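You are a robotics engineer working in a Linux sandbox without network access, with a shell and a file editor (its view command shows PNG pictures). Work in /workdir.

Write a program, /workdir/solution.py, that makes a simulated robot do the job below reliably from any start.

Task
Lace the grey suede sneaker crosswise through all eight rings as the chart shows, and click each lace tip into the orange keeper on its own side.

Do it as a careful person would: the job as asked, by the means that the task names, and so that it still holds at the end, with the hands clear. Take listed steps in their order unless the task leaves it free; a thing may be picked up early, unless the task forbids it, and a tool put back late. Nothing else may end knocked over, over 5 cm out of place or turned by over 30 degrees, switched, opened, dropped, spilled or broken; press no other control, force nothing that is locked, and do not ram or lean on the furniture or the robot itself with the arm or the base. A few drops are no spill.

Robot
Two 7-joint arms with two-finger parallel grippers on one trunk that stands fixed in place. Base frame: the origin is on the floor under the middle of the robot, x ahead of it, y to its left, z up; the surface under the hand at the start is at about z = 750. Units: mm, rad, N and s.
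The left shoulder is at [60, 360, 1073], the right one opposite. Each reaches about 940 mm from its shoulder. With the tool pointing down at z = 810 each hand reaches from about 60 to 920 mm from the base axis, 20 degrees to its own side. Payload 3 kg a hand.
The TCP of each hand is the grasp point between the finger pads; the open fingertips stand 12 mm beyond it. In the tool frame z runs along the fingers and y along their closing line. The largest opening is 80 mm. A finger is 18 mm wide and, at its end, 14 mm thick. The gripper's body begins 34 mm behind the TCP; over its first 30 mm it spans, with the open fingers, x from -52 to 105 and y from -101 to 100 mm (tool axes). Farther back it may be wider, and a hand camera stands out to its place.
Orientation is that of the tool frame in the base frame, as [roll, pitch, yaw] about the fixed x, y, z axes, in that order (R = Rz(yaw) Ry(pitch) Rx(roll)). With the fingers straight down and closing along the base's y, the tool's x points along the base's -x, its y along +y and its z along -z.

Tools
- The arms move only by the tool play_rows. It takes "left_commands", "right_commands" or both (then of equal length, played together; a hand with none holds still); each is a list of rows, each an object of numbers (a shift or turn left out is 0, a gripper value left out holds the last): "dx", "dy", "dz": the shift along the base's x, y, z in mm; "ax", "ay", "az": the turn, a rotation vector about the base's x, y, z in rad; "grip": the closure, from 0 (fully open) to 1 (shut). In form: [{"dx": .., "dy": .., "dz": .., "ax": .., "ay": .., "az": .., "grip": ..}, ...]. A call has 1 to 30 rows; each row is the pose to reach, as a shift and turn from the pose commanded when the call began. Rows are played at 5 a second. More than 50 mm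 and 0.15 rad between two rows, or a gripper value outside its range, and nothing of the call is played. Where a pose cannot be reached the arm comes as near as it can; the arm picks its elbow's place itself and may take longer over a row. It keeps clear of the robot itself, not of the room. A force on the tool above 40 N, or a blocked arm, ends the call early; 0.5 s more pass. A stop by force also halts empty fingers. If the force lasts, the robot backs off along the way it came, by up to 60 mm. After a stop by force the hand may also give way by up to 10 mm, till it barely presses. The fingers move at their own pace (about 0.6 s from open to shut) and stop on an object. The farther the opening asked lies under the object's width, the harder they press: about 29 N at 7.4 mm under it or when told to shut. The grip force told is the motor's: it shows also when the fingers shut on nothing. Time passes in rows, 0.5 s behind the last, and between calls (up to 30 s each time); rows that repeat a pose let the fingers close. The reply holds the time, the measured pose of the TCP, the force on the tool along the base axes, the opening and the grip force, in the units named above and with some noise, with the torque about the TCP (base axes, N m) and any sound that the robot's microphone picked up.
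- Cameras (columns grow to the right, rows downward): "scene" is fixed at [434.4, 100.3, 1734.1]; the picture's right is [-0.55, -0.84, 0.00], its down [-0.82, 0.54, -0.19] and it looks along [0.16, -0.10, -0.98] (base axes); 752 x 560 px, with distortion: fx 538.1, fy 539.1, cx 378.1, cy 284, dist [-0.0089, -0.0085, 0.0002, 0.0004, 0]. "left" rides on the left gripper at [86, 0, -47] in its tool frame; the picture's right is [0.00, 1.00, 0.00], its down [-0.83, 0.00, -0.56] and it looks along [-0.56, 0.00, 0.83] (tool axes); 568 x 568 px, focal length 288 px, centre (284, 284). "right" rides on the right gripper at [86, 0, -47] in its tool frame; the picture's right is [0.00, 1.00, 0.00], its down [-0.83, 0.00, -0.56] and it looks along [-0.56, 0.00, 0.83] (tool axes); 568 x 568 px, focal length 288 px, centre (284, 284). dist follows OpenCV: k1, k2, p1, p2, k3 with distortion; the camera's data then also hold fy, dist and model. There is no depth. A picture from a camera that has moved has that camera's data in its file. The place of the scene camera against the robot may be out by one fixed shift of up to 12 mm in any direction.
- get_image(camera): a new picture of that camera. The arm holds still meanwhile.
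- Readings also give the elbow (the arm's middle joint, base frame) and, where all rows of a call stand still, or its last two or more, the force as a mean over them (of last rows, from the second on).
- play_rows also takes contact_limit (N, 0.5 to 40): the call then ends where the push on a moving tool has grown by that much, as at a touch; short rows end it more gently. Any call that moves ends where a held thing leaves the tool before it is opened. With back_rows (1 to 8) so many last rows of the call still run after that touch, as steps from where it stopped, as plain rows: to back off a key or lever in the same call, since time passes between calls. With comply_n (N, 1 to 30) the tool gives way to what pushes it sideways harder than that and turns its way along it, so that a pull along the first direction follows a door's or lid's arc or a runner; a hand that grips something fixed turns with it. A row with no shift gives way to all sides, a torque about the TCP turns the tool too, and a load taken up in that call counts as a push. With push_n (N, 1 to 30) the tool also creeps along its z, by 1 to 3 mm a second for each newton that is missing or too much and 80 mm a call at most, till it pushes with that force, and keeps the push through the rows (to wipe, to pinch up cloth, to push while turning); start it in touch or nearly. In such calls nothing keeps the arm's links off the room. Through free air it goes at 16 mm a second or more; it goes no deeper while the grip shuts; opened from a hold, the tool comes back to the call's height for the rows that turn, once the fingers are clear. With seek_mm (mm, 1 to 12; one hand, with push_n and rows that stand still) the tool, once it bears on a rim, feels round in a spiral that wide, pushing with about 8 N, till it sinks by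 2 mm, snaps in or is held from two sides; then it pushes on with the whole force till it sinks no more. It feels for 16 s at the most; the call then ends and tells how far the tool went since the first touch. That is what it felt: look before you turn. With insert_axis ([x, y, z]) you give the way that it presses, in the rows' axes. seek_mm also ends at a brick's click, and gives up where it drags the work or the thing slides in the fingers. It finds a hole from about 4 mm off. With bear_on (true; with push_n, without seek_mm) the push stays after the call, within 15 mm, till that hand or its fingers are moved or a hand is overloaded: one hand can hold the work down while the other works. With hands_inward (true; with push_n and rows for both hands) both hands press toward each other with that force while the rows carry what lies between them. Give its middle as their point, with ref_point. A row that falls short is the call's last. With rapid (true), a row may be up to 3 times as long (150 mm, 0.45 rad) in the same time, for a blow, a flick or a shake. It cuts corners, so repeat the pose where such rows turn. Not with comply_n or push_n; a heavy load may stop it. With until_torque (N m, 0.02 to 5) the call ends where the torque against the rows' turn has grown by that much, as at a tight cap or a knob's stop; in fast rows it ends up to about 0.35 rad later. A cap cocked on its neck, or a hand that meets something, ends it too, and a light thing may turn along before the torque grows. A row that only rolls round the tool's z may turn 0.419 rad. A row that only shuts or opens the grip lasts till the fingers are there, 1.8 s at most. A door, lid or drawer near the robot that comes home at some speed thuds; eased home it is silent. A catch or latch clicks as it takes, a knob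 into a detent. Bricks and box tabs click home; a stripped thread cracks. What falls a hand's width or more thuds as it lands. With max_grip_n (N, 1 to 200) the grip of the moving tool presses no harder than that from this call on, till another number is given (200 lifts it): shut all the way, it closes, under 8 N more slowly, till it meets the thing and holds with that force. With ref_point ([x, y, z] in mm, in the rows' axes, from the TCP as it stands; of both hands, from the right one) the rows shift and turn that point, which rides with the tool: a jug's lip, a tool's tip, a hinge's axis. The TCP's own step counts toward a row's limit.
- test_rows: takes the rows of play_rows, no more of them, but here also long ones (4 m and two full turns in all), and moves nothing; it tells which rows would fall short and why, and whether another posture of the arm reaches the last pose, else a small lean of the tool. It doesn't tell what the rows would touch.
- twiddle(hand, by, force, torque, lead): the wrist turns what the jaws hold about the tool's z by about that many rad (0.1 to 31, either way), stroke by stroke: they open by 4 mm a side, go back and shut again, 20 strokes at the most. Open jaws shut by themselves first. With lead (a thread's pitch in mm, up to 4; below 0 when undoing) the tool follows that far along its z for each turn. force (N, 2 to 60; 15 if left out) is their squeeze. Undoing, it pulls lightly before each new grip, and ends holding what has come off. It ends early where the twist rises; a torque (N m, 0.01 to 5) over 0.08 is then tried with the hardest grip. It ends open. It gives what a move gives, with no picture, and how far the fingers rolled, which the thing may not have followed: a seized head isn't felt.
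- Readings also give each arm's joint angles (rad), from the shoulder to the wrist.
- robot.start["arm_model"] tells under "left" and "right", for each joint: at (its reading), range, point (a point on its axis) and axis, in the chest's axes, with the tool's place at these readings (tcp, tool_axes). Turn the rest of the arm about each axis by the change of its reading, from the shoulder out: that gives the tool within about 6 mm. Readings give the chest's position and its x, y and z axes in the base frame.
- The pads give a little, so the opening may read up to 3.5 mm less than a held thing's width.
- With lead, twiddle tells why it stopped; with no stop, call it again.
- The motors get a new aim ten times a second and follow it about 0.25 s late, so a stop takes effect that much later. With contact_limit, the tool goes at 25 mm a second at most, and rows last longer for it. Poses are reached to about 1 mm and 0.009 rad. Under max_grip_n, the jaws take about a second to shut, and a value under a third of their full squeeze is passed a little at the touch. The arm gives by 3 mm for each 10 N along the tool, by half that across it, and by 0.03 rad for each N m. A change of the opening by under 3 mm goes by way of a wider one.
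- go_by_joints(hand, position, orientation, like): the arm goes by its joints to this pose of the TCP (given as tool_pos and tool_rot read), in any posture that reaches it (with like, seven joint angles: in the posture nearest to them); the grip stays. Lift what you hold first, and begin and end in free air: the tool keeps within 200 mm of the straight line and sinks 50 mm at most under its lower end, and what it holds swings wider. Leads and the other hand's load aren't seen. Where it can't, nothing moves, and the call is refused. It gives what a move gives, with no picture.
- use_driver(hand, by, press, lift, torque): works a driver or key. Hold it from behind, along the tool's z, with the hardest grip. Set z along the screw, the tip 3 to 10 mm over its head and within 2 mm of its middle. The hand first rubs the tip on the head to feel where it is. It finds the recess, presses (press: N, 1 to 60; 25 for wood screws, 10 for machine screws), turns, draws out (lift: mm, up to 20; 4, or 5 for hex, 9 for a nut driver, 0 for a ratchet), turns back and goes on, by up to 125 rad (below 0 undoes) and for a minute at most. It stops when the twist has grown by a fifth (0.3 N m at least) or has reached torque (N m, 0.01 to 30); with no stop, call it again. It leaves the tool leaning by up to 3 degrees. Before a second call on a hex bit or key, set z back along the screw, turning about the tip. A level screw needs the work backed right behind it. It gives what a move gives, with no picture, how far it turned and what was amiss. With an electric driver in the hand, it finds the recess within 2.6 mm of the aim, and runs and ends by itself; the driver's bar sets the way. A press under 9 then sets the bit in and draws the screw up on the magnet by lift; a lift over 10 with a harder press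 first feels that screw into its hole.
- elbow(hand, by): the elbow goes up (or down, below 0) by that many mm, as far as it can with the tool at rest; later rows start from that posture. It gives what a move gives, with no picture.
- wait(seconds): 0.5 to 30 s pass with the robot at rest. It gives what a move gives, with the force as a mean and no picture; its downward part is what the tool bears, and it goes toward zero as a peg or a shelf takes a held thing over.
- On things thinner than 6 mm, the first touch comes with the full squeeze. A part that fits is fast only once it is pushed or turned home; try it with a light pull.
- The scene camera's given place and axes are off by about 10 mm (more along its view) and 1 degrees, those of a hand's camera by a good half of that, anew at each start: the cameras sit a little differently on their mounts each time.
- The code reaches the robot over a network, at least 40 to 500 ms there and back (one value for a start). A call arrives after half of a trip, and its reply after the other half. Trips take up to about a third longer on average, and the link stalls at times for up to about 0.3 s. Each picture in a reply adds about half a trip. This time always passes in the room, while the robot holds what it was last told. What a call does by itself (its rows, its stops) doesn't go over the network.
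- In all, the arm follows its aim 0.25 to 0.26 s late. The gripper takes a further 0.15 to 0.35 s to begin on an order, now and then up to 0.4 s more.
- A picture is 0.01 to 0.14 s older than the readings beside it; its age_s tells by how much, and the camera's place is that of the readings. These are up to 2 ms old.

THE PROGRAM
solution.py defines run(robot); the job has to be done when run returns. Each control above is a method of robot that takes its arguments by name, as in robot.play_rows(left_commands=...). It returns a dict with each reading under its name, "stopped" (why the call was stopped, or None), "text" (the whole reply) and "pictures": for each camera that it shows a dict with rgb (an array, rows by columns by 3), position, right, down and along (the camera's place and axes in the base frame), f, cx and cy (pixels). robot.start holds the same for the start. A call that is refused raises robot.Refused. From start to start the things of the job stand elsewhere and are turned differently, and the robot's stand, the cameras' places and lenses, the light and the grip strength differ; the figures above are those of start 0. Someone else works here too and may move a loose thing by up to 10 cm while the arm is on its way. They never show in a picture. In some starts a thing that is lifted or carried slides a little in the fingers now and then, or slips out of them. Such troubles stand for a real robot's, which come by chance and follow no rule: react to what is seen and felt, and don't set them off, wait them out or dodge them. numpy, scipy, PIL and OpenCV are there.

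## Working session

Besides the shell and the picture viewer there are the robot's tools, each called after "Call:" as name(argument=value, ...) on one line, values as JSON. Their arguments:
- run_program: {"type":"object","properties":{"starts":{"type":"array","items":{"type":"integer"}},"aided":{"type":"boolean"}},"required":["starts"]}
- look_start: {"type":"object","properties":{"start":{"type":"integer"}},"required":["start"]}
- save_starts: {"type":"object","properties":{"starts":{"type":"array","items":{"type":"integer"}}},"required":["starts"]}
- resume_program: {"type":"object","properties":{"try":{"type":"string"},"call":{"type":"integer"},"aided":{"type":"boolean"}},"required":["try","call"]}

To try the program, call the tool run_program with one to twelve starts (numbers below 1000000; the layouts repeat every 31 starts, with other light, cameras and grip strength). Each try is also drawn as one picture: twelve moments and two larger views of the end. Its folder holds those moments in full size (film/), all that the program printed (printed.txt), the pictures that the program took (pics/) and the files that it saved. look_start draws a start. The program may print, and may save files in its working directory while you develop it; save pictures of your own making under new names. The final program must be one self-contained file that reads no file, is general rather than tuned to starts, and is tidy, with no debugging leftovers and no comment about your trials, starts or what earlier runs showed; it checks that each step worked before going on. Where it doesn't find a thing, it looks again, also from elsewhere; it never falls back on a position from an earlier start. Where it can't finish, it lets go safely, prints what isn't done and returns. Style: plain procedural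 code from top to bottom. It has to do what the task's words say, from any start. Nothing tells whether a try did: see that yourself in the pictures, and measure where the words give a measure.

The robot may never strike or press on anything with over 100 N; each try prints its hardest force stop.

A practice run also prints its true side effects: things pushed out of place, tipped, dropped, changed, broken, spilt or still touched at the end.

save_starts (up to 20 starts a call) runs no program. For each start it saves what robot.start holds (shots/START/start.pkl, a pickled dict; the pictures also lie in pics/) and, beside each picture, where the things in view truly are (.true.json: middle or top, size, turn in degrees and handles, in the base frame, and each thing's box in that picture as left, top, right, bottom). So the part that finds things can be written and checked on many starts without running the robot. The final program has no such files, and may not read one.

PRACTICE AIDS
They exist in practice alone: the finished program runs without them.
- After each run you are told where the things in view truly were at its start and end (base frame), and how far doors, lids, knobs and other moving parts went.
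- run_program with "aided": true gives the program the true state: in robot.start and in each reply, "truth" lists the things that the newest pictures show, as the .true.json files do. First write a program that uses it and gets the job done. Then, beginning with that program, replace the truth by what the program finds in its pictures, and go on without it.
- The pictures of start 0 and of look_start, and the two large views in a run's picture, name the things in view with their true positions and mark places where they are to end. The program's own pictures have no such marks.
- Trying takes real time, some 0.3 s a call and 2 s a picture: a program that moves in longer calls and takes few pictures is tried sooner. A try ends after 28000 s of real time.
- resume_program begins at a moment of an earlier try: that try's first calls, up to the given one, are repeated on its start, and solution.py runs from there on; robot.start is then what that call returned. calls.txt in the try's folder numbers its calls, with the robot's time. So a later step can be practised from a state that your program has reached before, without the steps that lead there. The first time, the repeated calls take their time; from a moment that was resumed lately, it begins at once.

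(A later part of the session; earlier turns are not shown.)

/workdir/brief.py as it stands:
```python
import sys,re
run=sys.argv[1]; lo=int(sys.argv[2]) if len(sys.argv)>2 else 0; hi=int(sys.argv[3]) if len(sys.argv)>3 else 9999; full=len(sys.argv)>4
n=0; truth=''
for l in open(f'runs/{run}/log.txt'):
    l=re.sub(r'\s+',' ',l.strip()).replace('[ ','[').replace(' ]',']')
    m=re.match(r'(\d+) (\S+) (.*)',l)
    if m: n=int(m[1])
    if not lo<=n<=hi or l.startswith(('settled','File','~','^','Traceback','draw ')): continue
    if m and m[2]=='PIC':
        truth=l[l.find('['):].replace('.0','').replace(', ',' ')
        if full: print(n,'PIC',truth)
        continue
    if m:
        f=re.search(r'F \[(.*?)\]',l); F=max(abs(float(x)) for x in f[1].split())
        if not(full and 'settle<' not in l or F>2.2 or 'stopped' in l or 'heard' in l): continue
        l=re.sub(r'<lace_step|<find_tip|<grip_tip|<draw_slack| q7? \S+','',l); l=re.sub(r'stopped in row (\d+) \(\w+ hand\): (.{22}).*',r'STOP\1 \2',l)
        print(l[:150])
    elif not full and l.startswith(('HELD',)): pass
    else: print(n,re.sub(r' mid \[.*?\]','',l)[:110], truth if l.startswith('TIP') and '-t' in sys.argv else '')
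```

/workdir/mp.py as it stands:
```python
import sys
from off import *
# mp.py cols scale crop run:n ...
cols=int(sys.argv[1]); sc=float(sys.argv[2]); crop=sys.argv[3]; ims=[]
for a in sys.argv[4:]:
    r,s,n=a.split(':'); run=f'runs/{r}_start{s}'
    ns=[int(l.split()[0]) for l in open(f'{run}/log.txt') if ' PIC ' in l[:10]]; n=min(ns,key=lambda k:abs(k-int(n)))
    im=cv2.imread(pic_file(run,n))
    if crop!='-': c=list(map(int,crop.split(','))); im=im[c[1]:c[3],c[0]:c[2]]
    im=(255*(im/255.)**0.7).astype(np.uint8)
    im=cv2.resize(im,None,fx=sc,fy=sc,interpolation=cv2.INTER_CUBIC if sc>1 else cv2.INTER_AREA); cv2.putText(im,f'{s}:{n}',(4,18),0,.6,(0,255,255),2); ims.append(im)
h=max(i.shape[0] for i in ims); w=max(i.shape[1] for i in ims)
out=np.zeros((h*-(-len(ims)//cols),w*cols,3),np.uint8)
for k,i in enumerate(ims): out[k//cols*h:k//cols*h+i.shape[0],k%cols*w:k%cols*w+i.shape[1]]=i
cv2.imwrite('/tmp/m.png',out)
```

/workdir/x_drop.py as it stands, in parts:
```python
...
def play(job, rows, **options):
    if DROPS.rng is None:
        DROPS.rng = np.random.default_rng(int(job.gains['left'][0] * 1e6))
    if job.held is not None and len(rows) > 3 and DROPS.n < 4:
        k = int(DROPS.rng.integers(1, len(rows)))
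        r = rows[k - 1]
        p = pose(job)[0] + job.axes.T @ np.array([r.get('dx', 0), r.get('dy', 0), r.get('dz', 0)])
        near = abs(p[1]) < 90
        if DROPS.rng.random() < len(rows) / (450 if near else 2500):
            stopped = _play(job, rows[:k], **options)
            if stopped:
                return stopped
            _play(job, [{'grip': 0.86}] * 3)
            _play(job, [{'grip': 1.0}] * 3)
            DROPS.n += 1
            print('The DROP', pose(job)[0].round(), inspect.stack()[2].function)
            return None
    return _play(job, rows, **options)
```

Call:
run_program(starts=[155,156,157,158,159,160,161,162,163,164,165,166], aided=true)

```text
start 155: the program ran to its end; ended at 1423 s after 701 calls; force stops 0; side effects: none; picture: runs/035_start155/film.png
truly, at the start (base frame, mm): white shoelace middle [752.0, 16.0, 757.0]; brass lace tip middle [714.0, 116.0, 753.0], turned -153.0 degrees; white shoelace middle [534.0, -96.0, 757.0]; brass lace tip middle [474.0, -7.0, 753.0], turned -153.0 degrees; lacing chart middle [812.0, -266.0, 892.0], turned -125.0 degrees; grey suede sneaker middle [639.0, -31.0, 812.0], turned -153.0 degrees
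truly, at the end (base frame, mm): white shoelace middle [667.0, 34.0, 803.0]; brass lace tip middle [744.0, 234.0, 753.0], turned -14.0 degrees; white shoelace middle [598.0, -53.0, 804.0]; brass lace tip middle [543.0, -96.0, 755.0], turned 82.0 degrees
truly, parts that move: brown card box lid flap turns from 90 (shut) to 0 (open) degrees: 0 at the start, 0 to 0 on the way, 0 at the end; brown card box lid turns from 90 (shut) to 0 (open) degrees: 0 at the start, 0 to 0 on the way, 0 at the end; brown card box right lid wing turns from 90 (shut) to 0 (open) degrees: 0 at the start, 0 to 0 on the way, 0 at the end; brown card box left lid wing turns from 90 (shut) to 0 (open) degrees: 0 at the start, 0 to 0 on the way, 0 at the end; brown card box back wall turns from 90 (shut) to 0 (open) degrees: -0 at the start, -0 to -0 on the way, -0 at the end; brown card box left back ear turns from 90 (shut) to 0 (open) degrees: 0 at the start, 0 to 0 on the way, 0 at the end; brown card box right back ear turns from 90 (shut) to 0 (open) degrees: 0 at the start, 0 to 0 on the way, 0 at the end; brown card box right side turns from 90 (shut) to 0 (open) degrees: 0 at the start, 0 to 0 on the way, 0 at the end
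[(4, False), (4, False)]
calls 701 cpu 34

start 156: the program ran to its end; ended at 1827 s after 872 calls; force stops 1, the hardest at 40 N; side effects: none; picture: runs/035_start156/film.png
truly, at the start (base frame, mm): white shoelace middle [743.0, -25.0, 757.0]; brass lace tip middle [696.0, 71.0, 753.0], turned -148.0 degrees; white shoelace middle [535.0, -157.0, 757.0]; brass lace tip middle [468.0, -73.0, 753.0], turned -148.0 degrees; grey suede sneaker middle [634.0, -83.0, 812.0], turned -148.0 degrees; lacing chart middle [851.0, -327.0, 892.0], turned -141.0 degrees
truly, at the end (base frame, mm): white shoelace middle [649.0, -70.0, 831.0]; brass lace tip middle [669.0, -113.0, 883.0], turned -161.0 degrees; white shoelace middle [624.0, -101.0, 831.0]; brass lace tip middle [647.0, -127.0, 883.0], turned 171.0 degrees
truly, parts that move: brown card box lid flap turns from 90 (shut) to 0 (open) degrees: 0 at the start, 0 to 0 on the way, 0 at the end; brown card box right lid wing turns from 90 (shut) to 0 (open) degrees: 0 at the start, 0 to 0 on the way, 0 at the end; brown card box lid turns from 90 (shut) to 0 (open) degrees: 0 at the start, 0 to 0 on the way, 0 at the end; brown card box left lid wing turns from 90 (shut) to 0 (open) degrees: 0 at the start, 0 to 0 on the way, 0 at the end; brown card box back wall turns from 90 (shut) to 0 (open) degrees: -0 at the start, -0 to -0 on the way, -0 at the end; brown card box right back ear turns from 90 (shut) to 0 (open) degrees: 0 at the start, 0 to 0 on the way, 0 at the end; brown card box left back ear turns from 90 (shut) to 0 (open) degrees: 0 at the start, 0 to 0 on the way, 0 at the end; brown card box right side turns from 90 (shut) to 0 (open) degrees: 0 at the start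, 0 to 0 on the way, 0 at the end
[(4, True), (4, True)]
calls 872 cpu 24

start 157: the program ran to its end; ended at 1364 s after 749 calls; force stops 0; side effects: none; picture: runs/035_start157/film.png
truly, at the start (base frame, mm): white shoelace middle [621.0, -41.0, 757.0]; brass lace tip middle [537.0, 26.0, 753.0], turned -122.0 degrees; white shoelace middle [490.0, -249.0, 757.0]; brass lace tip middle [393.0, -203.0, 753.0], turned -122.0 degrees; lacing chart middle [738.0, -333.0, 892.0], turned -141.0 degrees; grey suede sneaker middle [547.0, -140.0, 812.0], turned -122.0 degrees
truly, at the end (base frame, mm): white shoelace middle [358.0, -331.0, 811.0]; white shoelace middle [370.0, -329.0, 828.0]; brass lace tip middle [393.0, -332.0, 848.0], turned -60.0 degrees; grey suede sneaker middle [395.0, -343.0, 812.0], turned -114.0 degrees
truly, parts that move: brown card box lid flap turns from 90 (shut) to 0 (open) degrees: 0 at the start, 0 to 0 on the way, 0 at the end; brown card box lid turns from 90 (shut) to 0 (open) degrees: 0 at the start, 0 to 0 on the way, 0 at the end; brown card box left lid wing turns from 90 (shut) to 0 (open) degrees: 0 at the start, 0 to 0 on the way, 0 at the end
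[(3, False), (0, False)]
calls 749 cpu 34

start 158: the program ran to its end; ended at 2076 s after 1052 calls; force stops 0; side effects: none; picture: runs/035_start158/film.png
truly, at the start (base frame, mm): white shoelace middle [754.0, 68.0, 757.0]; brass lace tip middle [674.0, 139.0, 753.0], turned -125.0 degrees; white shoelace middle [614.0, -134.0, 757.0]; brass lace tip middle [519.0, -83.0, 753.0], turned -125.0 degrees; grey suede sneaker middle [676.0, -27.0, 812.0], turned -125.0 degrees; lacing chart middle [937.0, -199.0, 892.0], turned -136.0 degrees
truly, at the end (base frame, mm): white shoelace middle [695.0, -12.0, 830.0]; brass lace tip middle [719.0, -38.0, 883.0], turned 25.0 degrees; white shoelace middle [672.0, -45.0, 829.0]; brass lace tip middle [703.0, -59.0, 883.0], turned -152.0 degrees
truly, parts that move: brown card box lid flap turns from 90 (shut) to 0 (open) degrees: 0 at the start, 0 to 0 on the way, 0 at the end; brown card box right lid wing turns from 90 (shut) to 0 (open) degrees: 0 at the start, 0 to 0 on the way, 0 at the end; brown card box lid turns from 90 (shut) to 0 (open) degrees: 0 at the start, 0 to 0 on the way, 0 at the end; brown card box left lid wing turns from 90 (shut) to 0 (open) degrees: 0 at the start, 0 to 0 on the way, 0 at the end; brown card box back wall turns from 90 (shut) to 0 (open) degrees: -0 at the start, -0 to -0 on the way, -0 at the end; brown card box right back ear turns from 90 (shut) to 0 (open) degrees: 0 at the start, 0 to 0 on the way, 0 at the end; brown card box left back ear turns from 90 (shut) to 0 (open) degrees: 0 at the start, 0 to 0 on the way, 0 at the end; brown card box right side turns from 90 (shut) to 0 (open) degrees: 0 at the start, 0 to 0 on the way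, 0 at the end
[(4, True), (4, True)]
calls 1052 cpu 48

start 159: the program ran to its end; ended at 1219 s after 601 calls; force stops 0; side effects: none; picture: runs/035_start159/film.png
truly, at the start (base frame, mm): white shoelace middle [719.0, -60.0, 757.0]; brass lace tip middle [686.0, 42.0, 753.0], turned -156.0 degrees; white shoelace middle [494.0, -160.0, 757.0]; brass lace tip middle [440.0, -68.0, 753.0], turned -156.0 degrees; grey suede sneaker middle [603.0, -101.0, 812.0], turned -156.0 degrees; lacing chart middle [884.0, -247.0, 892.0], turned -123.0 degrees
truly, at the end (base frame, mm): white shoelace middle [638.0, -103.0, 827.0]; brass lace tip middle [643.0, -138.0, 883.0], turned -174.0 degrees; white shoelace middle [596.0, -102.0, 835.0]; brass lace tip middle [618.0, -146.0, 883.0], turned -170.0 degrees
truly, parts that move: brown card box lid flap turns from 90 (shut) to 0 (open) degrees: 0 at the start, 0 to 0 on the way, 0 at the end; brown card box lid turns from 90 (shut) to 0 (open) degrees: 0 at the start, 0 to 0 on the way, 0 at the end; brown card box left lid wing turns from 90 (shut) to 0 (open) degrees: 0 at the start, 0 to 0 on the way, 0 at the end; brown card box right lid wing turns from 90 (shut) to 0 (open) degrees: 0 at the start, 0 to 0 on the way, 0 at the end; brown card box back wall turns from 90 (shut) to 0 (open) degrees: -0 at the start, -0 to -0 on the way, -0 at the end; brown card box left back ear turns from 90 (shut) to 0 (open) degrees: 0 at the start, 0 to 0 on the way, 0 at the end; brown card box right back ear turns from 90 (shut) to 0 (open) degrees: 0 at the start, 0 to 0 on the way, 0 at the end; brown card box right side turns from 90 (shut) to 0 (open) degrees: 0 at the start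, 0 to 0 on the way, 0 at the end
[(4, True), (4, True)]
calls 601 cpu 11

start 160: the program ran to its end; ended at 2722 s after 1390 calls; force stops 0; side effects: none; picture: runs/035_start160/film.png
truly, at the start (base frame, mm): white shoelace middle [766.0, 9.0, 757.0]; brass lace tip middle [699.0, 93.0, 753.0], turned -135.0 degrees; white shoelace middle [591.0, -164.0, 757.0]; brass lace tip middle [508.0, -97.0, 753.0], turned -135.0 degrees; grey suede sneaker middle [672.0, -71.0, 812.0], turned -135.0 degrees; lacing chart middle [910.0, -336.0, 892.0], turned -123.0 degrees
truly, at the end (base frame, mm): white shoelace middle [698.0, 12.0, 811.0]; brass lace tip middle [775.0, 238.0, 753.0], turned -178.0 degrees; white shoelace middle [667.0, -93.0, 834.0]; brass lace tip middle [661.0, -126.0, 825.0], turned -69.0 degrees
truly, parts that move: brown card box lid flap turns from 90 (shut) to 0 (open) degrees: 0 at the start, 0 to 0 on the way, 0 at the end; brown card box lid turns from 90 (shut) to 0 (open) degrees: 0 at the start, 0 to 0 on the way, 0 at the end; brown card box left lid wing turns from 90 (shut) to 0 (open) degrees: 0 at the start, 0 to 0 on the way, 0 at the end; brown card box right lid wing turns from 90 (shut) to 0 (open) degrees: 0 at the start, 0 to 0 on the way, 0 at the end; brown card box right back ear turns from 90 (shut) to 0 (open) degrees: 0 at the start, 0 to 0 on the way, 0 at the end; brown card box back wall turns from 90 (shut) to 0 (open) degrees: -0 at the start, -0 to -0 on the way, -0 at the end; brown card box left back ear turns from 90 (shut) to 0 (open) degrees: 0 at the start, 0 to 0 on the way, 0 at the end; brown card box right side turns from 90 (shut) to 0 (open) degrees: 0 at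 the start, 0 to 0 on the way, 0 at the end
[(4, False), (4, False)]
calls 1390 cpu 98

start 161: the program ran to its end; ended at 1591 s after 891 calls; force stops 0; side effects: none; picture: runs/035_start161/film.png
truly, at the start (base frame, mm): white shoelace middle [707.0, 143.0, 757.0]; brass lace tip middle [618.0, 203.0, 753.0], turned -118.0 degrees; white shoelace middle [593.0, -74.0, 757.0]; brass lace tip middle [493.0, -36.0, 753.0], turned -118.0 degrees; grey suede sneaker middle [642.0, 39.0, 812.0], turned -118.0 degrees
truly, at the end (base frame, mm): white shoelace middle [677.0, 123.0, 812.0]; brass lace tip middle [807.0, 341.0, 753.0], turned 165.0 degrees; white shoelace middle [612.0, 31.0, 803.0]; brass lace tip middle [641.0, 103.0, 753.0], turned -117.0 degrees
truly, parts that move: brown card box lid flap turns from 90 (shut) to 0 (open) degrees: 0 at the start, 0 to 0 on the way, 0 at the end; brown card box right lid wing turns from 90 (shut) to 0 (open) degrees: 0 at the start, 0 to 0 on the way, 0 at the end; brown card box lid turns from 90 (shut) to 0 (open) degrees: 0 at the start, 0 to 0 on the way, 0 at the end; brown card box left lid wing turns from 90 (shut) to 0 (open) degrees: 0 at the start, 0 to 0 on the way, 0 at the end; brown card box back wall turns from 90 (shut) to 0 (open) degrees: -0 at the start, -0 to -0 on the way, -0 at the end; brown card box left back ear turns from 90 (shut) to 0 (open) degrees: 0 at the start, 0 to 0 on the way, 0 at the end; brown card box right back ear turns from 90 (shut) to 0 (open) degrees: 0 at the start, 0 to 0 on the way, 0 at the end; brown card box left side turns from 90 (shut) to 0 (open) degrees: 0 at the start, 0 to 0 on the way, 0 at the end
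[(4, False), (2, False)]
calls 891 cpu 108

start 162: the program ran to its end; ended at 1225 s after 603 calls; force stops 3, the hardest at 40 N; side effects: none; picture: runs/035_start162/film.png
truly, at the start (base frame, mm): white shoelace middle [712.0, -110.0, 757.0]; brass lace tip middle [637.0, -34.0, 753.0], turned -129.0 degrees; white shoelace middle [559.0, -302.0, 757.0]; brass lace tip middle [468.0, -245.0, 753.0], turned -129.0 degrees; grey suede sneaker middle [628.0, -200.0, 812.0], turned -129.0 degrees
truly, at the end (base frame, mm): white shoelace middle [640.0, -184.0, 830.0]; brass lace tip middle [672.0, -218.0, 883.0], turned -173.0 degrees; white shoelace middle [624.0, -223.0, 827.0]; brass lace tip middle [655.0, -238.0, 883.0], turned 131.0 degrees
truly, parts that move: brown card box lid flap turns from 90 (shut) to 0 (open) degrees: 0 at the start, 0 to 0 on the way, 0 at the end; brown card box right lid wing turns from 90 (shut) to 0 (open) degrees: 0 at the start, 0 to 0 on the way, 0 at the end; brown card box lid turns from 90 (shut) to 0 (open) degrees: 0 at the start, 0 to 0 on the way, 0 at the end; brown card box left lid wing turns from 90 (shut) to 0 (open) degrees: 0 at the start, 0 to 0 on the way, 0 at the end; brown card box right back ear turns from 90 (shut) to 0 (open) degrees: 0 at the start, 0 to 0 on the way, 0 at the end; brown card box back wall turns from 90 (shut) to 0 (open) degrees: -0 at the start, -0 to -0 on the way, -0 at the end; brown card box left back ear turns from 90 (shut) to 0 (open) degrees: 0 at the start, 0 to 0 on the way, 0 at the end; brown card box right side turns from 90 (shut) to 0 (open) degrees: 0 at the start, 0 to 0 on the way, 0 at the end
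[(4, True), (4, True)]
calls 603 cpu 12

start 163: the program ran to its end; ended at 1343 s after 579 calls; force stops 0; side effects: none; picture: runs/035_start163/film.png
truly, at the start (base frame, mm): white shoelace middle [727.0, -104.0, 757.0]; brass lace tip middle [656.0, -24.0, 753.0], turned -132.0 degrees; white shoelace middle [563.0, -287.0, 757.0]; brass lace tip middle [476.0, -225.0, 753.0], turned -132.0 degrees; grey suede sneaker middle [638.0, -189.0, 812.0], turned -132.0 degrees
truly, at the end (base frame, mm): white shoelace middle [655.0, -176.0, 828.0]; brass lace tip middle [681.0, -209.0, 883.0], turned -23.0 degrees; white shoelace middle [633.0, -212.0, 828.0]; brass lace tip middle [663.0, -229.0, 883.0], turned -129.0 degrees
truly, parts that move: brown card box lid flap turns from 90 (shut) to 0 (open) degrees: 0 at the start, 0 to 0 on the way, 0 at the end; brown card box right lid wing turns from 90 (shut) to 0 (open) degrees: 0 at the start, 0 to 0 on the way, 0 at the end; brown card box lid turns from 90 (shut) to 0 (open) degrees: 0 at the start, 0 to 0 on the way, 0 at the end; brown card box left lid wing turns from 90 (shut) to 0 (open) degrees: 0 at the start, 0 to 0 on the way, 0 at the end; brown card box right back ear turns from 90 (shut) to 0 (open) degrees: 0 at the start, 0 to 0 on the way, 0 at the end; brown card box back wall turns from 90 (shut) to 0 (open) degrees: -0 at the start, -0 to -0 on the way, -0 at the end; brown card box left back ear turns from 90 (shut) to 0 (open) degrees: 0 at the start, 0 to 0 on the way, 0 at the end
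[(4, True), (4, True)]
calls 579 cpu 11

start 164: the program ran to its end; ended at 1218 s after 635 calls; force stops 0; side effects: none; picture: runs/035_start164/film.png
truly, at the start (base frame, mm): white shoelace middle [793.0, 112.0, 757.0]; brass lace tip middle [716.0, 186.0, 753.0], turned -127.0 degrees; white shoelace middle [645.0, -84.0, 757.0]; brass lace tip middle [552.0, -29.0, 753.0], turned -127.0 degrees; grey suede sneaker middle [711.0, 20.0, 812.0], turned -127.0 degrees; lacing chart middle [949.0, -189.0, 892.0], turned -131.0 degrees
truly, at the end (base frame, mm): white shoelace middle [725.0, 35.0, 828.0]; brass lace tip middle [755.0, 2.0, 883.0], turned -11.0 degrees; white shoelace middle [710.0, -4.0, 829.0]; brass lace tip middle [739.0, -19.0, 883.0], turned -92.0 degrees
truly, parts that move: brown card box lid flap turns from 90 (shut) to 0 (open) degrees: 0 at the start, 0 to 0 on the way, 0 at the end; brown card box right lid wing turns from 90 (shut) to 0 (open) degrees: 0 at the start, 0 to 0 on the way, 0 at the end; brown card box lid turns from 90 (shut) to 0 (open) degrees: 0 at the start, 0 to 0 on the way, 0 at the end; brown card box left lid wing turns from 90 (shut) to 0 (open) degrees: 0 at the start, 0 to 0 on the way, 0 at the end; brown card box back wall turns from 90 (shut) to 0 (open) degrees: -0 at the start, -0 to -0 on the way, -0 at the end; brown card box right back ear turns from 90 (shut) to 0 (open) degrees: 0 at the start, 0 to 0 on the way, 0 at the end; brown card box left back ear turns from 90 (shut) to 0 (open) degrees: 0 at the start, 0 to 0 on the way, 0 at the end; brown card box right side turns from 90 (shut) to 0 (open) degrees: 0 at the start, 0 to 0 on the way, 0 at the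 end
[(4, True), (4, True)]
calls 635 cpu 12

start 165: the program ran to its end; ended at 2341 s after 1100 calls; force stops 0; side effects: none; picture: runs/035_start165/film.png
truly, at the start (base frame, mm): white shoelace middle [739.0, 42.0, 757.0]; brass lace tip middle [660.0, 115.0, 753.0], turned -127.0 degrees; white shoelace middle [592.0, -156.0, 757.0]; brass lace tip middle [500.0, -102.0, 753.0], turned -127.0 degrees; grey suede sneaker middle [658.0, -51.0, 812.0], turned -127.0 degrees
truly, at the end (base frame, mm): white shoelace middle [668.0, -41.0, 832.0]; brass lace tip middle [697.0, -67.0, 883.0], turned 114.0 degrees; white shoelace middle [640.0, -67.0, 832.0]; brass lace tip middle [682.0, -89.0, 883.0], turned 23.0 degrees
truly, parts that move: brown card box lid flap turns from 90 (shut) to 0 (open) degrees: 0 at the start, 0 to 0 on the way, 0 at the end; brown card box right lid wing turns from 90 (shut) to 0 (open) degrees: 0 at the start, 0 to 0 on the way, 0 at the end; brown card box lid turns from 90 (shut) to 0 (open) degrees: 0 at the start, 0 to 0 on the way, 0 at the end; brown card box left lid wing turns from 90 (shut) to 0 (open) degrees: 0 at the start, 0 to 0 on the way, 0 at the end; brown card box right back ear turns from 90 (shut) to 0 (open) degrees: 0 at the start, 0 to 0 on the way, 0 at the end; brown card box back wall turns from 90 (shut) to 0 (open) degrees: -0 at the start, -0 to -0 on the way, -0 at the end; brown card box left back ear turns from 90 (shut) to 0 (open) degrees: 0 at the start, 0 to 0 on the way, 0 at the end
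[(4, True), (4, True)]
calls 1100 cpu 42

start 166: the program ran to its end; ended at 1947 s after 1010 calls; force stops 0; side effects: none; picture: runs/035_start166/film.png
truly, at the start (base frame, mm): white shoelace middle [707.0, -3.0, 757.0]; brass lace tip middle [620.0, 59.0, 753.0], turned -119.0 degrees; white shoelace middle [588.0, -218.0, 757.0]; brass lace tip middle [489.0, -178.0, 753.0], turned -119.0 degrees; grey suede sneaker middle [639.0, -106.0, 812.0], turned -119.0 degrees; brown card box lid flap middle [919.0, 148.0, 751.0], turned to 0.0 degrees (shut 90.0, open 0.0)
truly, at the end (base frame, mm): white shoelace middle [633.0, -231.0, 828.0]; brass lace tip middle [653.0, -268.0, 883.0], turned 10.0 degrees; white shoelace middle [658.0, -214.0, 841.0]; brass lace tip middle [677.0, -257.0, 883.0], turned -46.0 degrees
truly, parts that move: brown card box lid flap turns from 90 (shut) to 0 (open) degrees: 0 at the start, 0 to 0 on the way, 0 at the end; brown card box right lid wing turns from 90 (shut) to 0 (open) degrees: 0 at the start, 0 to 0 on the way, 0 at the end; brown card box lid turns from 90 (shut) to 0 (open) degrees: 0 at the start, 0 to 0 on the way, 0 at the end; brown card box left lid wing turns from 90 (shut) to 0 (open) degrees: 0 at the start, 0 to 0 on the way, 0 at the end; brown card box right back ear turns from 90 (shut) to 0 (open) degrees: 0 at the start, 0 to 0 on the way, 0 at the end; brown card box back wall turns from 90 (shut) to 0 (open) degrees: -0 at the start, -0 to -0 on the way, -0 at the end; brown card box left back ear turns from 90 (shut) to 0 (open) degrees: 0 at the start, 0 to 0 on the way, 0 at the end
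[(4, True), (4, True)]
calls 1010 cpu 29
```

```bash
cd /workdir; python3 ev.py $(ls runs | grep ^035_) | sed 's/the tip slipped out of the fingers\./slip/g; s/something is in the way of the fingers\./INWAY/g; s/a lace tip lies where the hand cannot take it\./CANT/g; s/\*\*[0-9]*:slip\*\* //g; s/The DROP/DROP/g'
```

```text
== 035_start155
26:A0(-157,135) A0r 76:A1(-104,-210) A1r 133:A2(-78,161) A2r 188:A3(-20,-165) A3r 249:A4(-43,172) 275:B0(-157,-135) shoe3.3 B0r 324:B1(-86,183) B1r 382:B2(-75,-155) B2r 437:B3(-51,164) B3r 481:lower_!(-22,-43,107) 500:B4(-66,-220) 515:thud **516:DROP [-36. -99. 244.] survey_shoe** shoe2.8 531:B4(-45,-131) SHIFT 536:lower_!(-41,-126,16) **536:INWAY** 547:B4(-46,-130) SHIFT 552:lower_!(-38,-120,16) 555:lower_!(-38,-121,16) **555:INWAY** 571:B4(-22,-99,6) HAUL **586:the fingers did not close on what they came for.** 596:B4(-23,-99) SHIFT 601:lower_!(-45,-129,17) **601:INWAY** 612:B4(-24,-98) SHIFT 616:lower_!(-41,-125,16) **616:INWAY** 626:B4(-24,-98) HAUL **640:the fingers did not close on what they came for.** 650:B4(-24,-98) SHIFT 654:lower_!(-42,-125,16) **654:INWAY** 664:B4(-24,-98) SHIFT 669:lower_!(-42,-127,16) **669:INWAY** 679:B4(-25,-98) HAUL **694:the fingers did not close on what they came for.** **701:Not done: the left end is through 4 of its 4 rings** **701:Not done: the right end is through 4 of its 4 ring**
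== 035_start156
26:A0(-157,135) A0r 78:A1(-102,-214) A1r 135:A2(-79,159) 150:thud **151:DROP [-79. 137. 364.] put_through** 167:A2(-92,148,6) SHIFT 191:A2(-124,242) **210:DROP [-71. 37. 140.] put_through** 250:A2(-108,105) SHIFT 255:lower_!(-108,103,16) **255:INWAY** 265:A2(-108,105) SHIFT 269:lower_!(-107,105,16) **269:INWAY** 279:A2(-108,105) HAUL 298:haul_l!(-119,100,302) 355:A2(-106,104,9) SHIFT 360:lower_!(-105,106,20) **361:the fingers have missed the tip.** 376:A2(-96,138) A2r 429:A3(-21,-176) A3r **476:DROP [-48. 140. 75.] lay_down** 491:A4(-39,98) SHIFT 517:A4(-107,214) 537:thud **538:DROP [-126. 165. 204.] lay_down** 549:B0(-158,-137) B0r 596:B1(-190,127) B1r 634:lower_!(-79,-40,113) **634:INWAY** B1r 669:B2(-73,-165) 674:lower_!40N(-71,-133,12) B2r 733:B3(-197,134) B3r 770:lower_!(-26,-43,112) **770:INWAY** B3r 786:lower_!(-26,-44,106) 806:B4(-66,-219) len-14 826:snap 841:A4(-206,306) 859:press_!(-5,24,151) 866:snap
== 035_start157
26:A0(-158,135) A0r 80:A1(-210,-109) **94:DROP [-160. -97. 225.] draw_slack** 215:NOTIP HAUL 251:A1(-189,-149) SHIFT 277:A1(-41,-199) A1r **324:DROP [-72. 126. 96.] lay_down** 339:A2(-80,86) SHIFT 346:lower_!(-79,79,18) 363:A2(-76,228) len-21 A1r 419:A2(-77,173) len-288 shoe6.4 A2r 481:A3(-67,-134) 483:lower_!(-50,-107,18) **483:INWAY** 497:A3(-64,-139) **516:the lace is caught.** 522:lay_do!(-105,-134,101) 524:lay_do!(-110,-131,99) 526:lay_do!(-104,-124,106) 528:lay_do!(-90,-121,107) 530:lay_do!(-79,-113,112) shoe123.5 550:A3(-48,-26,98) SHIFT 555:lower_!(-74,-5,103) **557:the fingers did not close on what they came for.** 573:A3(-49,-29,98) SHIFT 578:lower_!(-73,-8,105) **580:the fingers did not close on what they came for.** 592:A3(-48,-30,98) HAUL 620:haul_l!(-52,59,247) 621:haul_l!(-54,12,245) shoe3.2 673:A3(-46,-26,102) SHIFT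 683:shift_!(-52,-24,109) **683:the arm was stopped: stopped in row 2 (left hand):** **685:The tip could not be laid down: the tip slipped ou** shoe999.0 shoe999.0 shoe999.0 shoe8.1 715:A3(-39,25,98) SHIFT **718:there is no free place on the table.** 728:A3(-39,25,98) SHIFT **731:there is no free place on the table.** **735:While recovering: a pose was out of reach.** 741:A3(-39,25,98) **742:a pose was out of reach.** **749:Not done: the left end is through 3 of its 4 rings** **749:Not done: the right end is through 0 of its 4 ring**
== 035_start158
26:A0(-157,135) A0r 76:A1(-102,-214) A1r 132:A2(-79,168) 148:thud **149:DROP [-74. 147. 264.] put_through** 164:A2(-111,115) SHIFT 172:lower_!(-109,115,16) **172:INWAY** 186:A2(-110,113) SHIFT **194:INWAY** 204:A2(-110,111) HAUL 223:haul_l!(-96,121,346) 303:NOTIP HAUL 333:A2(-125,141) SHIFT 337:lower_!(-113,142,16) 339:lower_!(-112,142,16) **339:INWAY** 353:A2(-125,146) SHIFT 359:lower_!(-124,145,16) 361:lower_!(-124,145,16) **361:INWAY** 371:A2(-127,146) HAUL 390:haul_l!(-124,103,433) shoe3.0 457:A2(-10,316) HAUL 476:haul_l!(-117,113,483) 512:A2(-92,133) SHIFT 517:lower_!(-92,131,16) **517:INWAY** 531:A2(-89,136) SHIFT 536:lower_!(-90,130,17) **536:INWAY** 546:A2(-88,135) HAUL 564:haul_l!(-99,104,433) 576:A2(-81,166) SHIFT 580:lower_!(-79,165,16) **580:INWAY** 590:A2(-82,165) SHIFT 611:A2(-121,230) A2r 653:draw_o!(-47,-53,108) 655:draw_o!(-43,-59,110) 669:A3(-12,-164) **680:DROP [-26. -134. 82.] draw_slack** 695:A3(-12,-177) A3r 752:A4(-25,162) 779:B0(-154,-141) B0r 827:B1(-100,158) B1r **870:DROP [-65. -87. 105.] draw_out** 882:B2(-81,-159) B2r 937:B3(-103,150) B3r 999:B4(-124,-197) 1019:snap 1030:A4(-114,312) 1046:snap
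== 035_start159
26:A0(-158,135) A0r 77:A1(-99,-210) A1r 117:draw_o!(-72,52,99) 119:draw_o!(-68,69,102) 121:draw_o!(-74,57,101) 135:A2(-79,168) shoe16.6 A2r **183:DROP [-23. -156. 65.] lay_down** **183:a pose was out of reach.** 204:A3(-96,-238) 229:push_n!(-33,5,118) A3r 261:A4(-80,152) 288:B0(-146,-155) shoe4.1 B0r 336:B1(-150,147) B1r 407:B2(-70,-158) B2r 460:B3(-73,154) B3r 516:B4(-72,-244) len-12 shoe2.7 538:press_!(0,-24,153) 542:press_!(-1,-22,153) 546:press_!(0,-27,153) 550:press_!(-2,-23,153) 553:press_!(3,-23,153) 556:press_!(-2,-26,153) 559:press_!(3,-25,153) 563:snap 575:A4(-255,269) 595:snap
== 035_start160
26:A0(-157,135) A0r 72:A1(-103,-213,6) 93:push_n!(-85,1,105) 94:push_n!(-85,0,105) 95:push_n!(-84,0,104) A1r 139:A2(-78,164) A2r 191:A3(-4,-165) A3r 248:A4(-62,144) 274:B0(-157,-135) shoe2.9 B0r 327:B1(-115,163) 344:thud **345:DROP [-93. 112. 210.] survey_shoe** 360:B1(-88,155) SHIFT 385:B1(-177,223) B1r 438:B2(-78,-167) **457:DROP [-71. -65. 147.] put_through** 579:NOTIP HAUL 598:haul_l!(-82,-134,244) 612:B2(-56,-107) SHIFT 631:B2(-97,-223) shoe3.0 B2r 686:B3(-149,134) B3r 727:lower_!(-21,-44,107) 746:B4(-64,-208) len-15 shoe4.2 **768:DROP [-10. -41. 208.] click_in** shoe999.0 shoe999.0 shoe999.0 shoe999.0 shoe999.0 shoe999.0 shoe999.0 shoe999.0 shoe999.0 shoe999.0 shoe999.0 shoe999.0 846:B4(-16,-52,58) HAUL **859:CANT** shoe999.0 shoe999.0 shoe999.0 shoe999.0 shoe999.0 shoe999.0 shoe999.0 shoe999.0 shoe999.0 shoe999.0 shoe999.0 shoe999.0 931:B4(-17,-53,58) HAUL **944:CANT** shoe999.0 shoe999.0 shoe999.0 shoe999.0 shoe999.0 shoe999.0 shoe999.0 shoe999.0 shoe999.0 shoe999.0 shoe999.0 shoe999.0 1018:B4(-17,-53,58) HAUL **1031:CANT** shoe999.0 shoe999.0 shoe999.0 shoe999.0 shoe999.0 shoe999.0 shoe999.0 shoe999.0 shoe999.0 shoe999.0 shoe999.0 shoe999.0 1103:B4(-17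,-53,58) HAUL **1116:CANT** shoe999.0 shoe999.0 shoe999.0 shoe999.0 shoe999.0 shoe999.0 shoe999.0 shoe999.0 shoe999.0 shoe999.0 shoe999.0 shoe999.0 1188:B4(-16,-53,58) HAUL **1201:CANT** shoe999.0 shoe999.0 shoe999.0 shoe999.0 shoe999.0 shoe999.0 shoe999.0 shoe999.0 shoe999.0 shoe999.0 shoe999.0 shoe999.0 1273:B4(-16,-53,58) HAUL **1286:CANT** shoe999.0 shoe999.0 shoe999.0 shoe999.0 shoe999.0 shoe999.0 shoe999.0 shoe999.0 shoe999.0 shoe999.0 shoe999.0 shoe999.0 1358:B4(-17,-53,58) HAUL **1371:CANT** shoe999.0 shoe999.0 shoe999.0 shoe999.0 shoe999.0 shoe999.0 **1390:Not done: the left end is through 4 of its 4 rings** **1390:Not done: the right end is through 4 of its 4 ring**
== 035_start161
26:A0(-157,135) A0r 81:A1(-102,-213) A1r 135:A2(-77,161) A2r 194:A3(-10,-185) A3r 251:A4(-25,163) 279:B0(-158,-135) B0r 331:B1(-101,164) B1r 390:B2(-80,-155) B2r **438:DROP [-42. 72. 110.] draw_out** 496:NOTIP HAUL 517:haul_l!(-55,-116,220) 603:B2(-55,57) HAUL **617:CANT** 710:B2(-36,363) HAUL **723:CANT** 733:B2(-36,363) HAUL **746:CANT** 756:B2(-36,363) HAUL **769:CANT** 779:B2(-36,363) HAUL **792:CANT** 802:B2(-36,363) HAUL **815:CANT** 825:B2(-36,363) HAUL **838:CANT** 848:B2(-36,363) HAUL **861:CANT** 871:B2(-36,363) HAUL **884:CANT** **891:Not done: the left end is through 4 of its 4 rings** **891:Not done: the right end is through 2 of its 4 ring**
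== 035_start162
27:A0(-157,135) A0r 79:A1(-101,-214) A1r **126:DROP [-75. 44. 97.] draw_out** 139:A2(-78,160) A2r 192:A3(-17,-168) A3r 252:A4(-26,157) 279:B0(-158,-135) 288:lower_!40N(-126,-135,12) shoe2.8 B0r 324:draw_o!(-97,57,90) 326:draw_o!(-94,62,92) 340:B1(-115,148) B1r 395:B2(-79,-159) 400:lower_!40N(-78,-127,12) B2r 454:B3(8,142) B3r 512:B4(-71,-196) 532:press_!(-11,-11,151) 537:snap 547:A4(-107,348) SHIFT 576:A4(-127,282) 583:set_op!40N(-122,255,14) 597:snap
== 035_start163
27:A0(-157,135) A0r 78:A1(-98,-216) A1r 138:A2(-77,160) A2r 194:A3(-21,-157) A3r 252:A4(-15,156) 278:B0(-157,-135) B0r 331:B1(-73,178) B1r 385:B2(-72,-158) B2r 443:B3(-50,152) B3r **490:DROP [-29. -131. 118.] draw_out** **490:a pose was out of reach.** shoe2.6 512:B4(-92,-215) 543:snap 554:A4(-147,255) 573:snap
== 035_start164
26:A0(-157,135) A0r 78:A1(-100,-213) A1r 138:A2(-78,160) 154:thud **155:DROP [-78. 119. 494.] draw_slack** 170:A2(-14,136) **176:the fingers have missed the tip.** 191:A2(-17,163) A2r 255:A3(-25,-172) A3r 315:A4(-37,165) 343:B0(-157,-135) B0r 389:B1(-144,156,6) 413:push_n!(-81,-9,102) 414:push_n!(-81,-12,102) B1r 445:B2(-77,-159) B2r 487:lower_!(-50,42,104) 503:B3(-118,150) B3r 562:B4(-69,-239) 583:press_!(-3,-23,146) 585:press_!(-3,-23,146) 586:press_!(-3,-23,146) 587:press_!(-4,-23,146) 598:snap 612:A4(-122,346) 629:snap
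== 035_start165
26:A0(-158,135) A0r 64:draw_o!(-100,-49,89) 79:A1(-214,-108) A1r **121:DROP [-65. 82. 101.] draw_out** 133:A2(-78,160) A2r 191:A3(-20,-166) 215:push_n!(-34,9,118) A3r **237:DROP [-22. 45. 113.] draw_out** 250:A4(-26,161) 274:B0(-157,-135) B0r **313:DROP [-103. 147. 60.] lay_down** **313:a pose was out of reach.** 334:B1(-145,222) B1r 390:B2(-77,-164) **409:DROP [-69. -34. 140.] put_through** 452:B2(-71,-84) SHIFT **460:the fingers have missed the tip.** 476:B2(-76,-116) SHIFT **481:INWAY** 491:B2(-77,-117) HAUL 508:haul_l!(-80,-132,252) shoe4.1 618:NOTIP HAUL 638:haul_l!(-59,-132,318) 748:NOTIP HAUL 768:haul_l!(-85,-115,430) 823:B2(-265,-84) SHIFT 872:B2(-39,-261) SHIFT 893:B2(-225,-144) B2r 954:B3(-35,186) B3r 1014:B4(-203,-182) len-10 1044:snap 1055:A4(-186,317) SHIFT 1075:A4(-108,311) 1094:snap
== 035_start166
26:A0(-158,135) A0r 84:A1(-111,-209) 100:thud **101:DROP [-96. -124. 213.] survey_shoe** 116:A1(-100,-108) SHIFT 122:lower_!(-102,-113,16) **122:INWAY** 132:A1(-101,-108) SHIFT 138:lower_!(-102,-112,16) **138:INWAY** 148:A1(-101,-108) HAUL 171:haul_l!(-138,-106,462) 188:A1(-267,-114) shoe4.6 A1r 243:A2(-75,160) len-21 A1r 299:A2(-76,153) len-34 A2r 362:A3(-50,-164) len-27 shoe55.5 A3r 412:draw_o!(-22,48,115) 426:A4(-26,152) 443:thud **444:DROP [-34. 120. 248.] draw_slack** shoe3.8 459:A4(21,188) SHIFT 488:A4(-41,204) len-34 529:B0(-337,-66) B0r 559:lower_!(-103,42,84) 579:B1(-120,177) len-133 shoe3.8 B1r 637:draw_o!(-76,-47,99) shoe999.0 shoe116.4 658:B1(-92,-63,36) SHIFT 664:lower_!(-87,-66,53) **664:INWAY** 678:B2(-87,-64,36) SHIFT 684:lower_!(-88,-69,47) 688:lay_do!(-77,-150,64) 690:lay_do!(-77,-142,69) 692:lay_do!(-84,-132,71) 694:lay_do!(-91,-123,68) 696:lay_do!(-93,-120,66) shoe51.8 730:B2(-106,-63,46) SHIFT 736:lower_!(-105,-66,52) 760:B2(-81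,-249) len-45 shoe16.7 B2r 804:lower_!(-53,42,104) 809:draw_o!(-48,48,112) 811:draw_o!(-43,60,114) 826:B3(-238,113) len-15 B3r 888:B4(-90,-226) len-12 913:snap shoe999.0 shoe999.0 shoe999.0 shoe999.0 shoe999.0 shoe999.0 958:A4(-190,151) SHIFT 983:A4(-262,199) 1002:snap
```

```bash
cd /workdir && python3 brief.py 035_start166 148 275 f | grep -v "tips_near\|PIC" | cut -c1-135 | head -90
```

```text
148 TIP 1 rings 1 nose [-100.6 -108.1 2.5] axis [29. 95. -7.] len 36.4 
149 t260 views_beside_shoe<plan_lace_pinch<haul_lace p [-87.7 -158.3 225.1] az -141 F [1.5 -0.4 -0.5] w 79.8 g 0.0
150 t262 views_beside_shoe<plan_lace_pinch<haul_lace p [-80.7 -159.9 235.2] az -120 F [-0.3 -0.3 -0.6] w 79.8 g 0.1
152 t263 views_beside_shoe<plan_lace_pinch<haul_lace p [-92.6 -101.4 236.6] az -120 F [-0.1 -1.3 0.6] w 79.8 g 0.1
154 t267 views_beside_shoe<plan_lace_pinch<haul_lace p [-23.7 -140.7 233.9] az -120 F [-0.4 0.7 0.] w 79.8 g 0.0
156 t274 free_spot<haul_lace<<genexpr> p [-73.2 -154.9 236.8] az -120 F [0.4 -0.5 -0.4] w 79.8 g 0.1
158 t280 pinch<haul_lace<<genexpr> p [-92. -194.9 198.9] az 97 F [0.2 -0.5 -0.2] w 65.4 g 0.0
159 t285 pinch<haul_lace<<genexpr> p [-105.7 -239.2 27.8] az -45 F [-0.8 -0.1 1.2] w 65.4 g 0.1
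162 t290 lower_fingers<pinch<haul_lace p [-112.1 -236.5 12.8] az -45 F [-0.1 -1.2 -0.2] w 65.4 g 0.1
163 t291 lower_fingers<pinch<haul_lace p [-109. -237.8 13.5] az -45 F [0.6 -0.6 -0.6] w 65.4 g 0.2
164 t292 set_opening<pinch<haul_lace p [-108.9 -237.7 13.5] az -45 F [0.5 -0.2 0.4] w 11.1 g 0.1
165 t294 lower_fingers<pinch<haul_lace p [-111.1 -235.9 12.4] az -45 F [0.7 0.2 0.4] w 11.3 g 0.1 STOP3 the force on the tool 
166 t296 close_softly<pinch<haul_lace p [-111.2 -236.5 12.5] az -45 F [0.4 -0.6 0.3] w 1.1 g 37.9
167 t298 squeeze<pinch<haul_lace p [-111.2 -236.4 12.6] az -45 F [-0.6 -0.4 0.2] w 2.2 g 17.5
168 t304 haul_lace<<genexpr><free_tip p [-110.2 -229.7 157.8] az -45 F [-0.6 0.4 0.4] w 2.2 g 17.7
169 t311 haul_lace<<genexpr><free_tip p [-125.7 -175.1 294.4] az -45 F [0.7 0.5 0.2] w 2.2 g 17.7
170 t318 haul_lace<<genexpr><free_tip p [-139.1 -118.5 434.9] az -45 F [0.4 -0.5 0.3] w 2.2 g 17.8
171 t320 haul_lace<<genexpr><free_tip p [-138.4 -106.3 462.1] az -45 F [0. 1. -1.4] w 2.2 g 18.1 STOP9 the force on the tool 
172 t328 haul_lace<<genexpr><free_tip p [-138.9 -106.8 285.9] az -45 F [0.1 -1.1 -0.6] w 2.2 g 18.2
173 t336 haul_lace<<genexpr><free_tip p [-187.6 -131.4 168.9] az -45 F [0.2 -0.7 0.3] w 2.2 g 17.4
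174 t342 haul_lace<<genexpr><free_tip p [-83.5 -100.2 101.4] az -45 F [0.1 -0.3 -0.3] w 2.2 g 17.6
175 t344 set_opening<haul_lace<<genexpr> p [-83.3 -99.2 101.5] az -45 F [-0.6 0.6 -0.4] w 19.8 g 0.1
188 TIP 1 rings 1 nose [-267.4 -113.9 2.7] axis [-99. 16. -0.] len 35.1 
189 t366 pinch p [-235.3 -116.6 26.8] az 171 F [0.1 0.5 0.1] w 21.6 g 0.1
191 t370 lower_fingers<pinch p [-235.5 -119.8 13.5] az 171 F [0.2 0.5 0.4] w 21.6 g 0.2
192 t371 set_opening<pinch p [-235.4 -119.9 13.5] az 171 F [-0.7 -1.1 -0.1] w 10.9 g 0.0
193 t372 lower_fingers<pinch p [-235.5 -119.8 12.3] az 171 F [0.3 0.4 0.] w 10.9 g 0.1 STOP3 the force on the tool 
194 t374 close_softly<pinch p [-235.4 -119.9 12.3] az 171 F [-0.1 -0.9 -1.1] w 4.6 g 9.4
195 t375 squeeze<pinch p [-235.5 -119.8 12.3] az 171 F [0.2 0.7 -0.1] w 4.1 g 38.4
195 HELD [32.5 0. 9.6] [100. -0. 0.] 
196 t382 draw_slack p [-227.6 -120.6 158.] az 171 F [-0.6 0.5 -0.4] w 4.1 g 38.2
197 t389 draw_slack p [-169.4 -117.2 294.6] az 171 F [0.4 -0.3 0.3] w 4.1 g 38.2
198 t395 draw_slack p [-112.3 -120.2 432.7] az 171 F [-0.6 0.4 -0.6] w 4.1 g 38.2
199 t398 draw_slack p [-95.8 -118.9 466.7] az 171 F [-0.7 -0.4 -0.3] w 4.1 g 37.8
199 DRAWN 1 len 389 
200 t401 put_through p [-98.5 -150.1 213.8] az 87 F [-0.2 -0.2 0.3] w 4.1 g 38.2
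201 t404 survey_shoe<put_through p [-84.8 -58.4 205.8] az 87 F [-0.4 -0.5 0.5] w 4.1 g 38.6
202 shoe [0.5 -2.2 0.] 4.6 
203 t407 put_through p [-94.8 -3.7 125.9] az 87 F [-0.9 -0.2 -0.7] w 4.1 g 38.2
204 hold -0.8 
205 t408 put_through p [-93.3 -5. 125.8] az 87 F [0.3 0.9 0.1] w 4.1 g 37.7
206 t411 put_through p [-85.7 -4.2 108.2] az 80 F [1. -0.2 -0.1] w 4.1 g 38.1
211 t418 push_nose<put_through p [-82.5 16.5 103.4] az 80 F [-0.3 0.1 0.8] w 4.1 g 38.1
212 t419 set_opening<release<put_through p [-82.5 16.5 103.4] az 80 F [0.1 0.5 -0.1] w 10.1 g 0.1
213 t421 put_through p [-89.2 25.6 128.3] az 80 F [0.4 0.3 -0.2] w 10.1 g 0.1
221 TIP 1 rings 1 nose [-72.9 44.5 87.2] axis [24. 97. -2.] len 35.4 
222 t431 free_spot<draw_out p [-75.8 133.5 224.9] az 90 F [0.9 0.5 -0.5] w 10.1 g 0.1
224 t434 pinch p [-83.4 42.1 119.1] az 90 F [0.8 0.1 -0.1] w 16.0 g 0.1
226 t438 lower_fingers<pinch p [-74.3 42.6 93.] az 90 F [-0.2 0.8 0.4] w 16.0 g 0.0
227 t440 lower_fingers<pinch p [-77.2 42.9 94.1] az 90 F [-0.3 1. 0.6] w 16.0 g 0.0
228 t442 close_softly<pinch p [-77.3 42.5 94.] az 90 F [-0.4 -0.4 0.] w 4.8 g 9.2
229 t444 squeeze<pinch p [-77.3 42.5 94.] az 90 F [0.4 0. -0.7] w 4.3 g 38.0
229 HELD [2.2 0. 7.7] [100. 0. 6.] 
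230 t445 draw_out p [-73.5 46. 99.6] az 79 F [-0.1 -1.2 -0.4] w 4.3 g 37.8
231 t450 draw_out p [-65.7 87. 102.7] az 79 F [0.1 0.6 0.1] w 4.3 g 37.5
232 t456 lay_down<draw_out p [-77.2 159.2 22.6] az 90 F [1. -0.4 -0.6] w 4.3 g 37.8
233 t457 lay_down<draw_out p [-77.1 162.3 14.1] az 90 F [0.8 1.3 0.4] w 4.3 g 37.8
234 t459 set_opening<release<lay_down p [-77.1 162. 14.1] az 90 F [-0.4 -0.2 0.] w 14.3 g 0.1
235 t460 lay_down<draw_out p [-77.7 162.6 43.] az 90 F [-0.4 -0.1 0.7] w 14.3 g 0.2
243 TIP 1 rings 2 nose [-74.6 159.5 2.5] axis [18. 98. -0.] len 35.4 
244 t470 pinch p [-80.9 128.9 28.9] az 80 F [0.4 0.5 0.] w 22.4 g 0.1
247 t474 lower_fingers<pinch p [-79.9 126.7 13.7] az 80 F [-0.1 -0.9 0.4] w 22.4 g 0.1
248 t475 set_opening<pinch p [-79.9 126.8 13.7] az 80 F [0.6 -0.3 -0.1] w 11.4 g 0.1
249 t476 lower_fingers<pinch p [-79.8 126.7 12.2] az 80 F [0.3 0.3 0.] w 11.4 g 0.1 STOP3 the force on the tool 
250 t479 close_softly<pinch p [-79.8 126.7 12.4] az 80 F [1. 0.1 0.4] w 4.5 g 8.9
251 t480 squeeze<pinch p [-79.8 126.7 12.4] az 80 F [-0.9 -0.5 0.3] w 4.1 g 38.2
251 HELD [33.2 0. 9.8] [100. 0. 0.] 
252 t486 draw_slack p [-79.9 127. 159.6] az 80 F [-0.8 -0.1 0.] w 4.1 g 37.7
253 t493 draw_slack p [-82.1 124.5 308.9] az 80 F [0.7 0. 0.] w 4.1 g 37.7
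254 t500 draw_slack p [-81.3 123.3 457.1] az 80 F [0.2 -0.1 -0.4] w 4.1 g 37.6
255 t503 draw_slack p [-82.9 122. 521.6] az 80 F [-0.4 -0. 0.2] w 4.1 g 37.8
256 t510 draw_slack p [-81.8 124.1 581.4] az 80 F [-0.3 -1. -0.4] w 4.1 g 39.0
257 t511 draw_slack p [-83.7 122.5 582.9] az 80 F [0.6 -0.9 1.3] w 4.1 g 37.8
257 DRAWN 1 len 515 
258 t517 put_through p [-100.6 -150.3 215.2] az 87 F [-0.3 0.8 -0.3] w 4.1 g 37.7
259 t519 survey_shoe<put_through p [-84.1 -58.7 205.1] az 87 F [-0.6 0. -1.5] w 4.1 g 38.6
260 shoe [0. 0. 0.] 0.3 
261 t522 put_through p [-93.1 -6.6 125.2] az 87 F [-0.2 0.6 0.6] w 4.1 g 38.0
262 hold -2.0 
263 t524 put_through p [-93.4 -3.4 125.2] az 87 F [-0.4 0.7 -0.2] w 4.1 g 38.5
264 t526 put_through p [-86.7 -2.2 108.3] az 80 F [-0.5 0.9 0.5] w 4.1 g 38.1
266 t530 push_nose<put_through p [-81.2 18. 102.7] az 80 F [0.3 -0.1 0.1] w 4.1 g 38.3
267 t531 set_opening<release<put_through p [-81.3 18. 102.7] az 80 F [0.8 0.1 0.6] w 10.0 g 0.1
268 t533 put_through p [-88.4 24.8 130.3] az 80 F [-0.3 0.2 0.6] w 10.0 g 0.2
```

```bash
cd /workdir && python3 mp.py 4 0.7 0,0,568,480 035:166:116 035:166:152 035:166:159 035:166:188 035:166:203 035:166:226 035:166:243 035:166:265
```

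```text
(no output)
```

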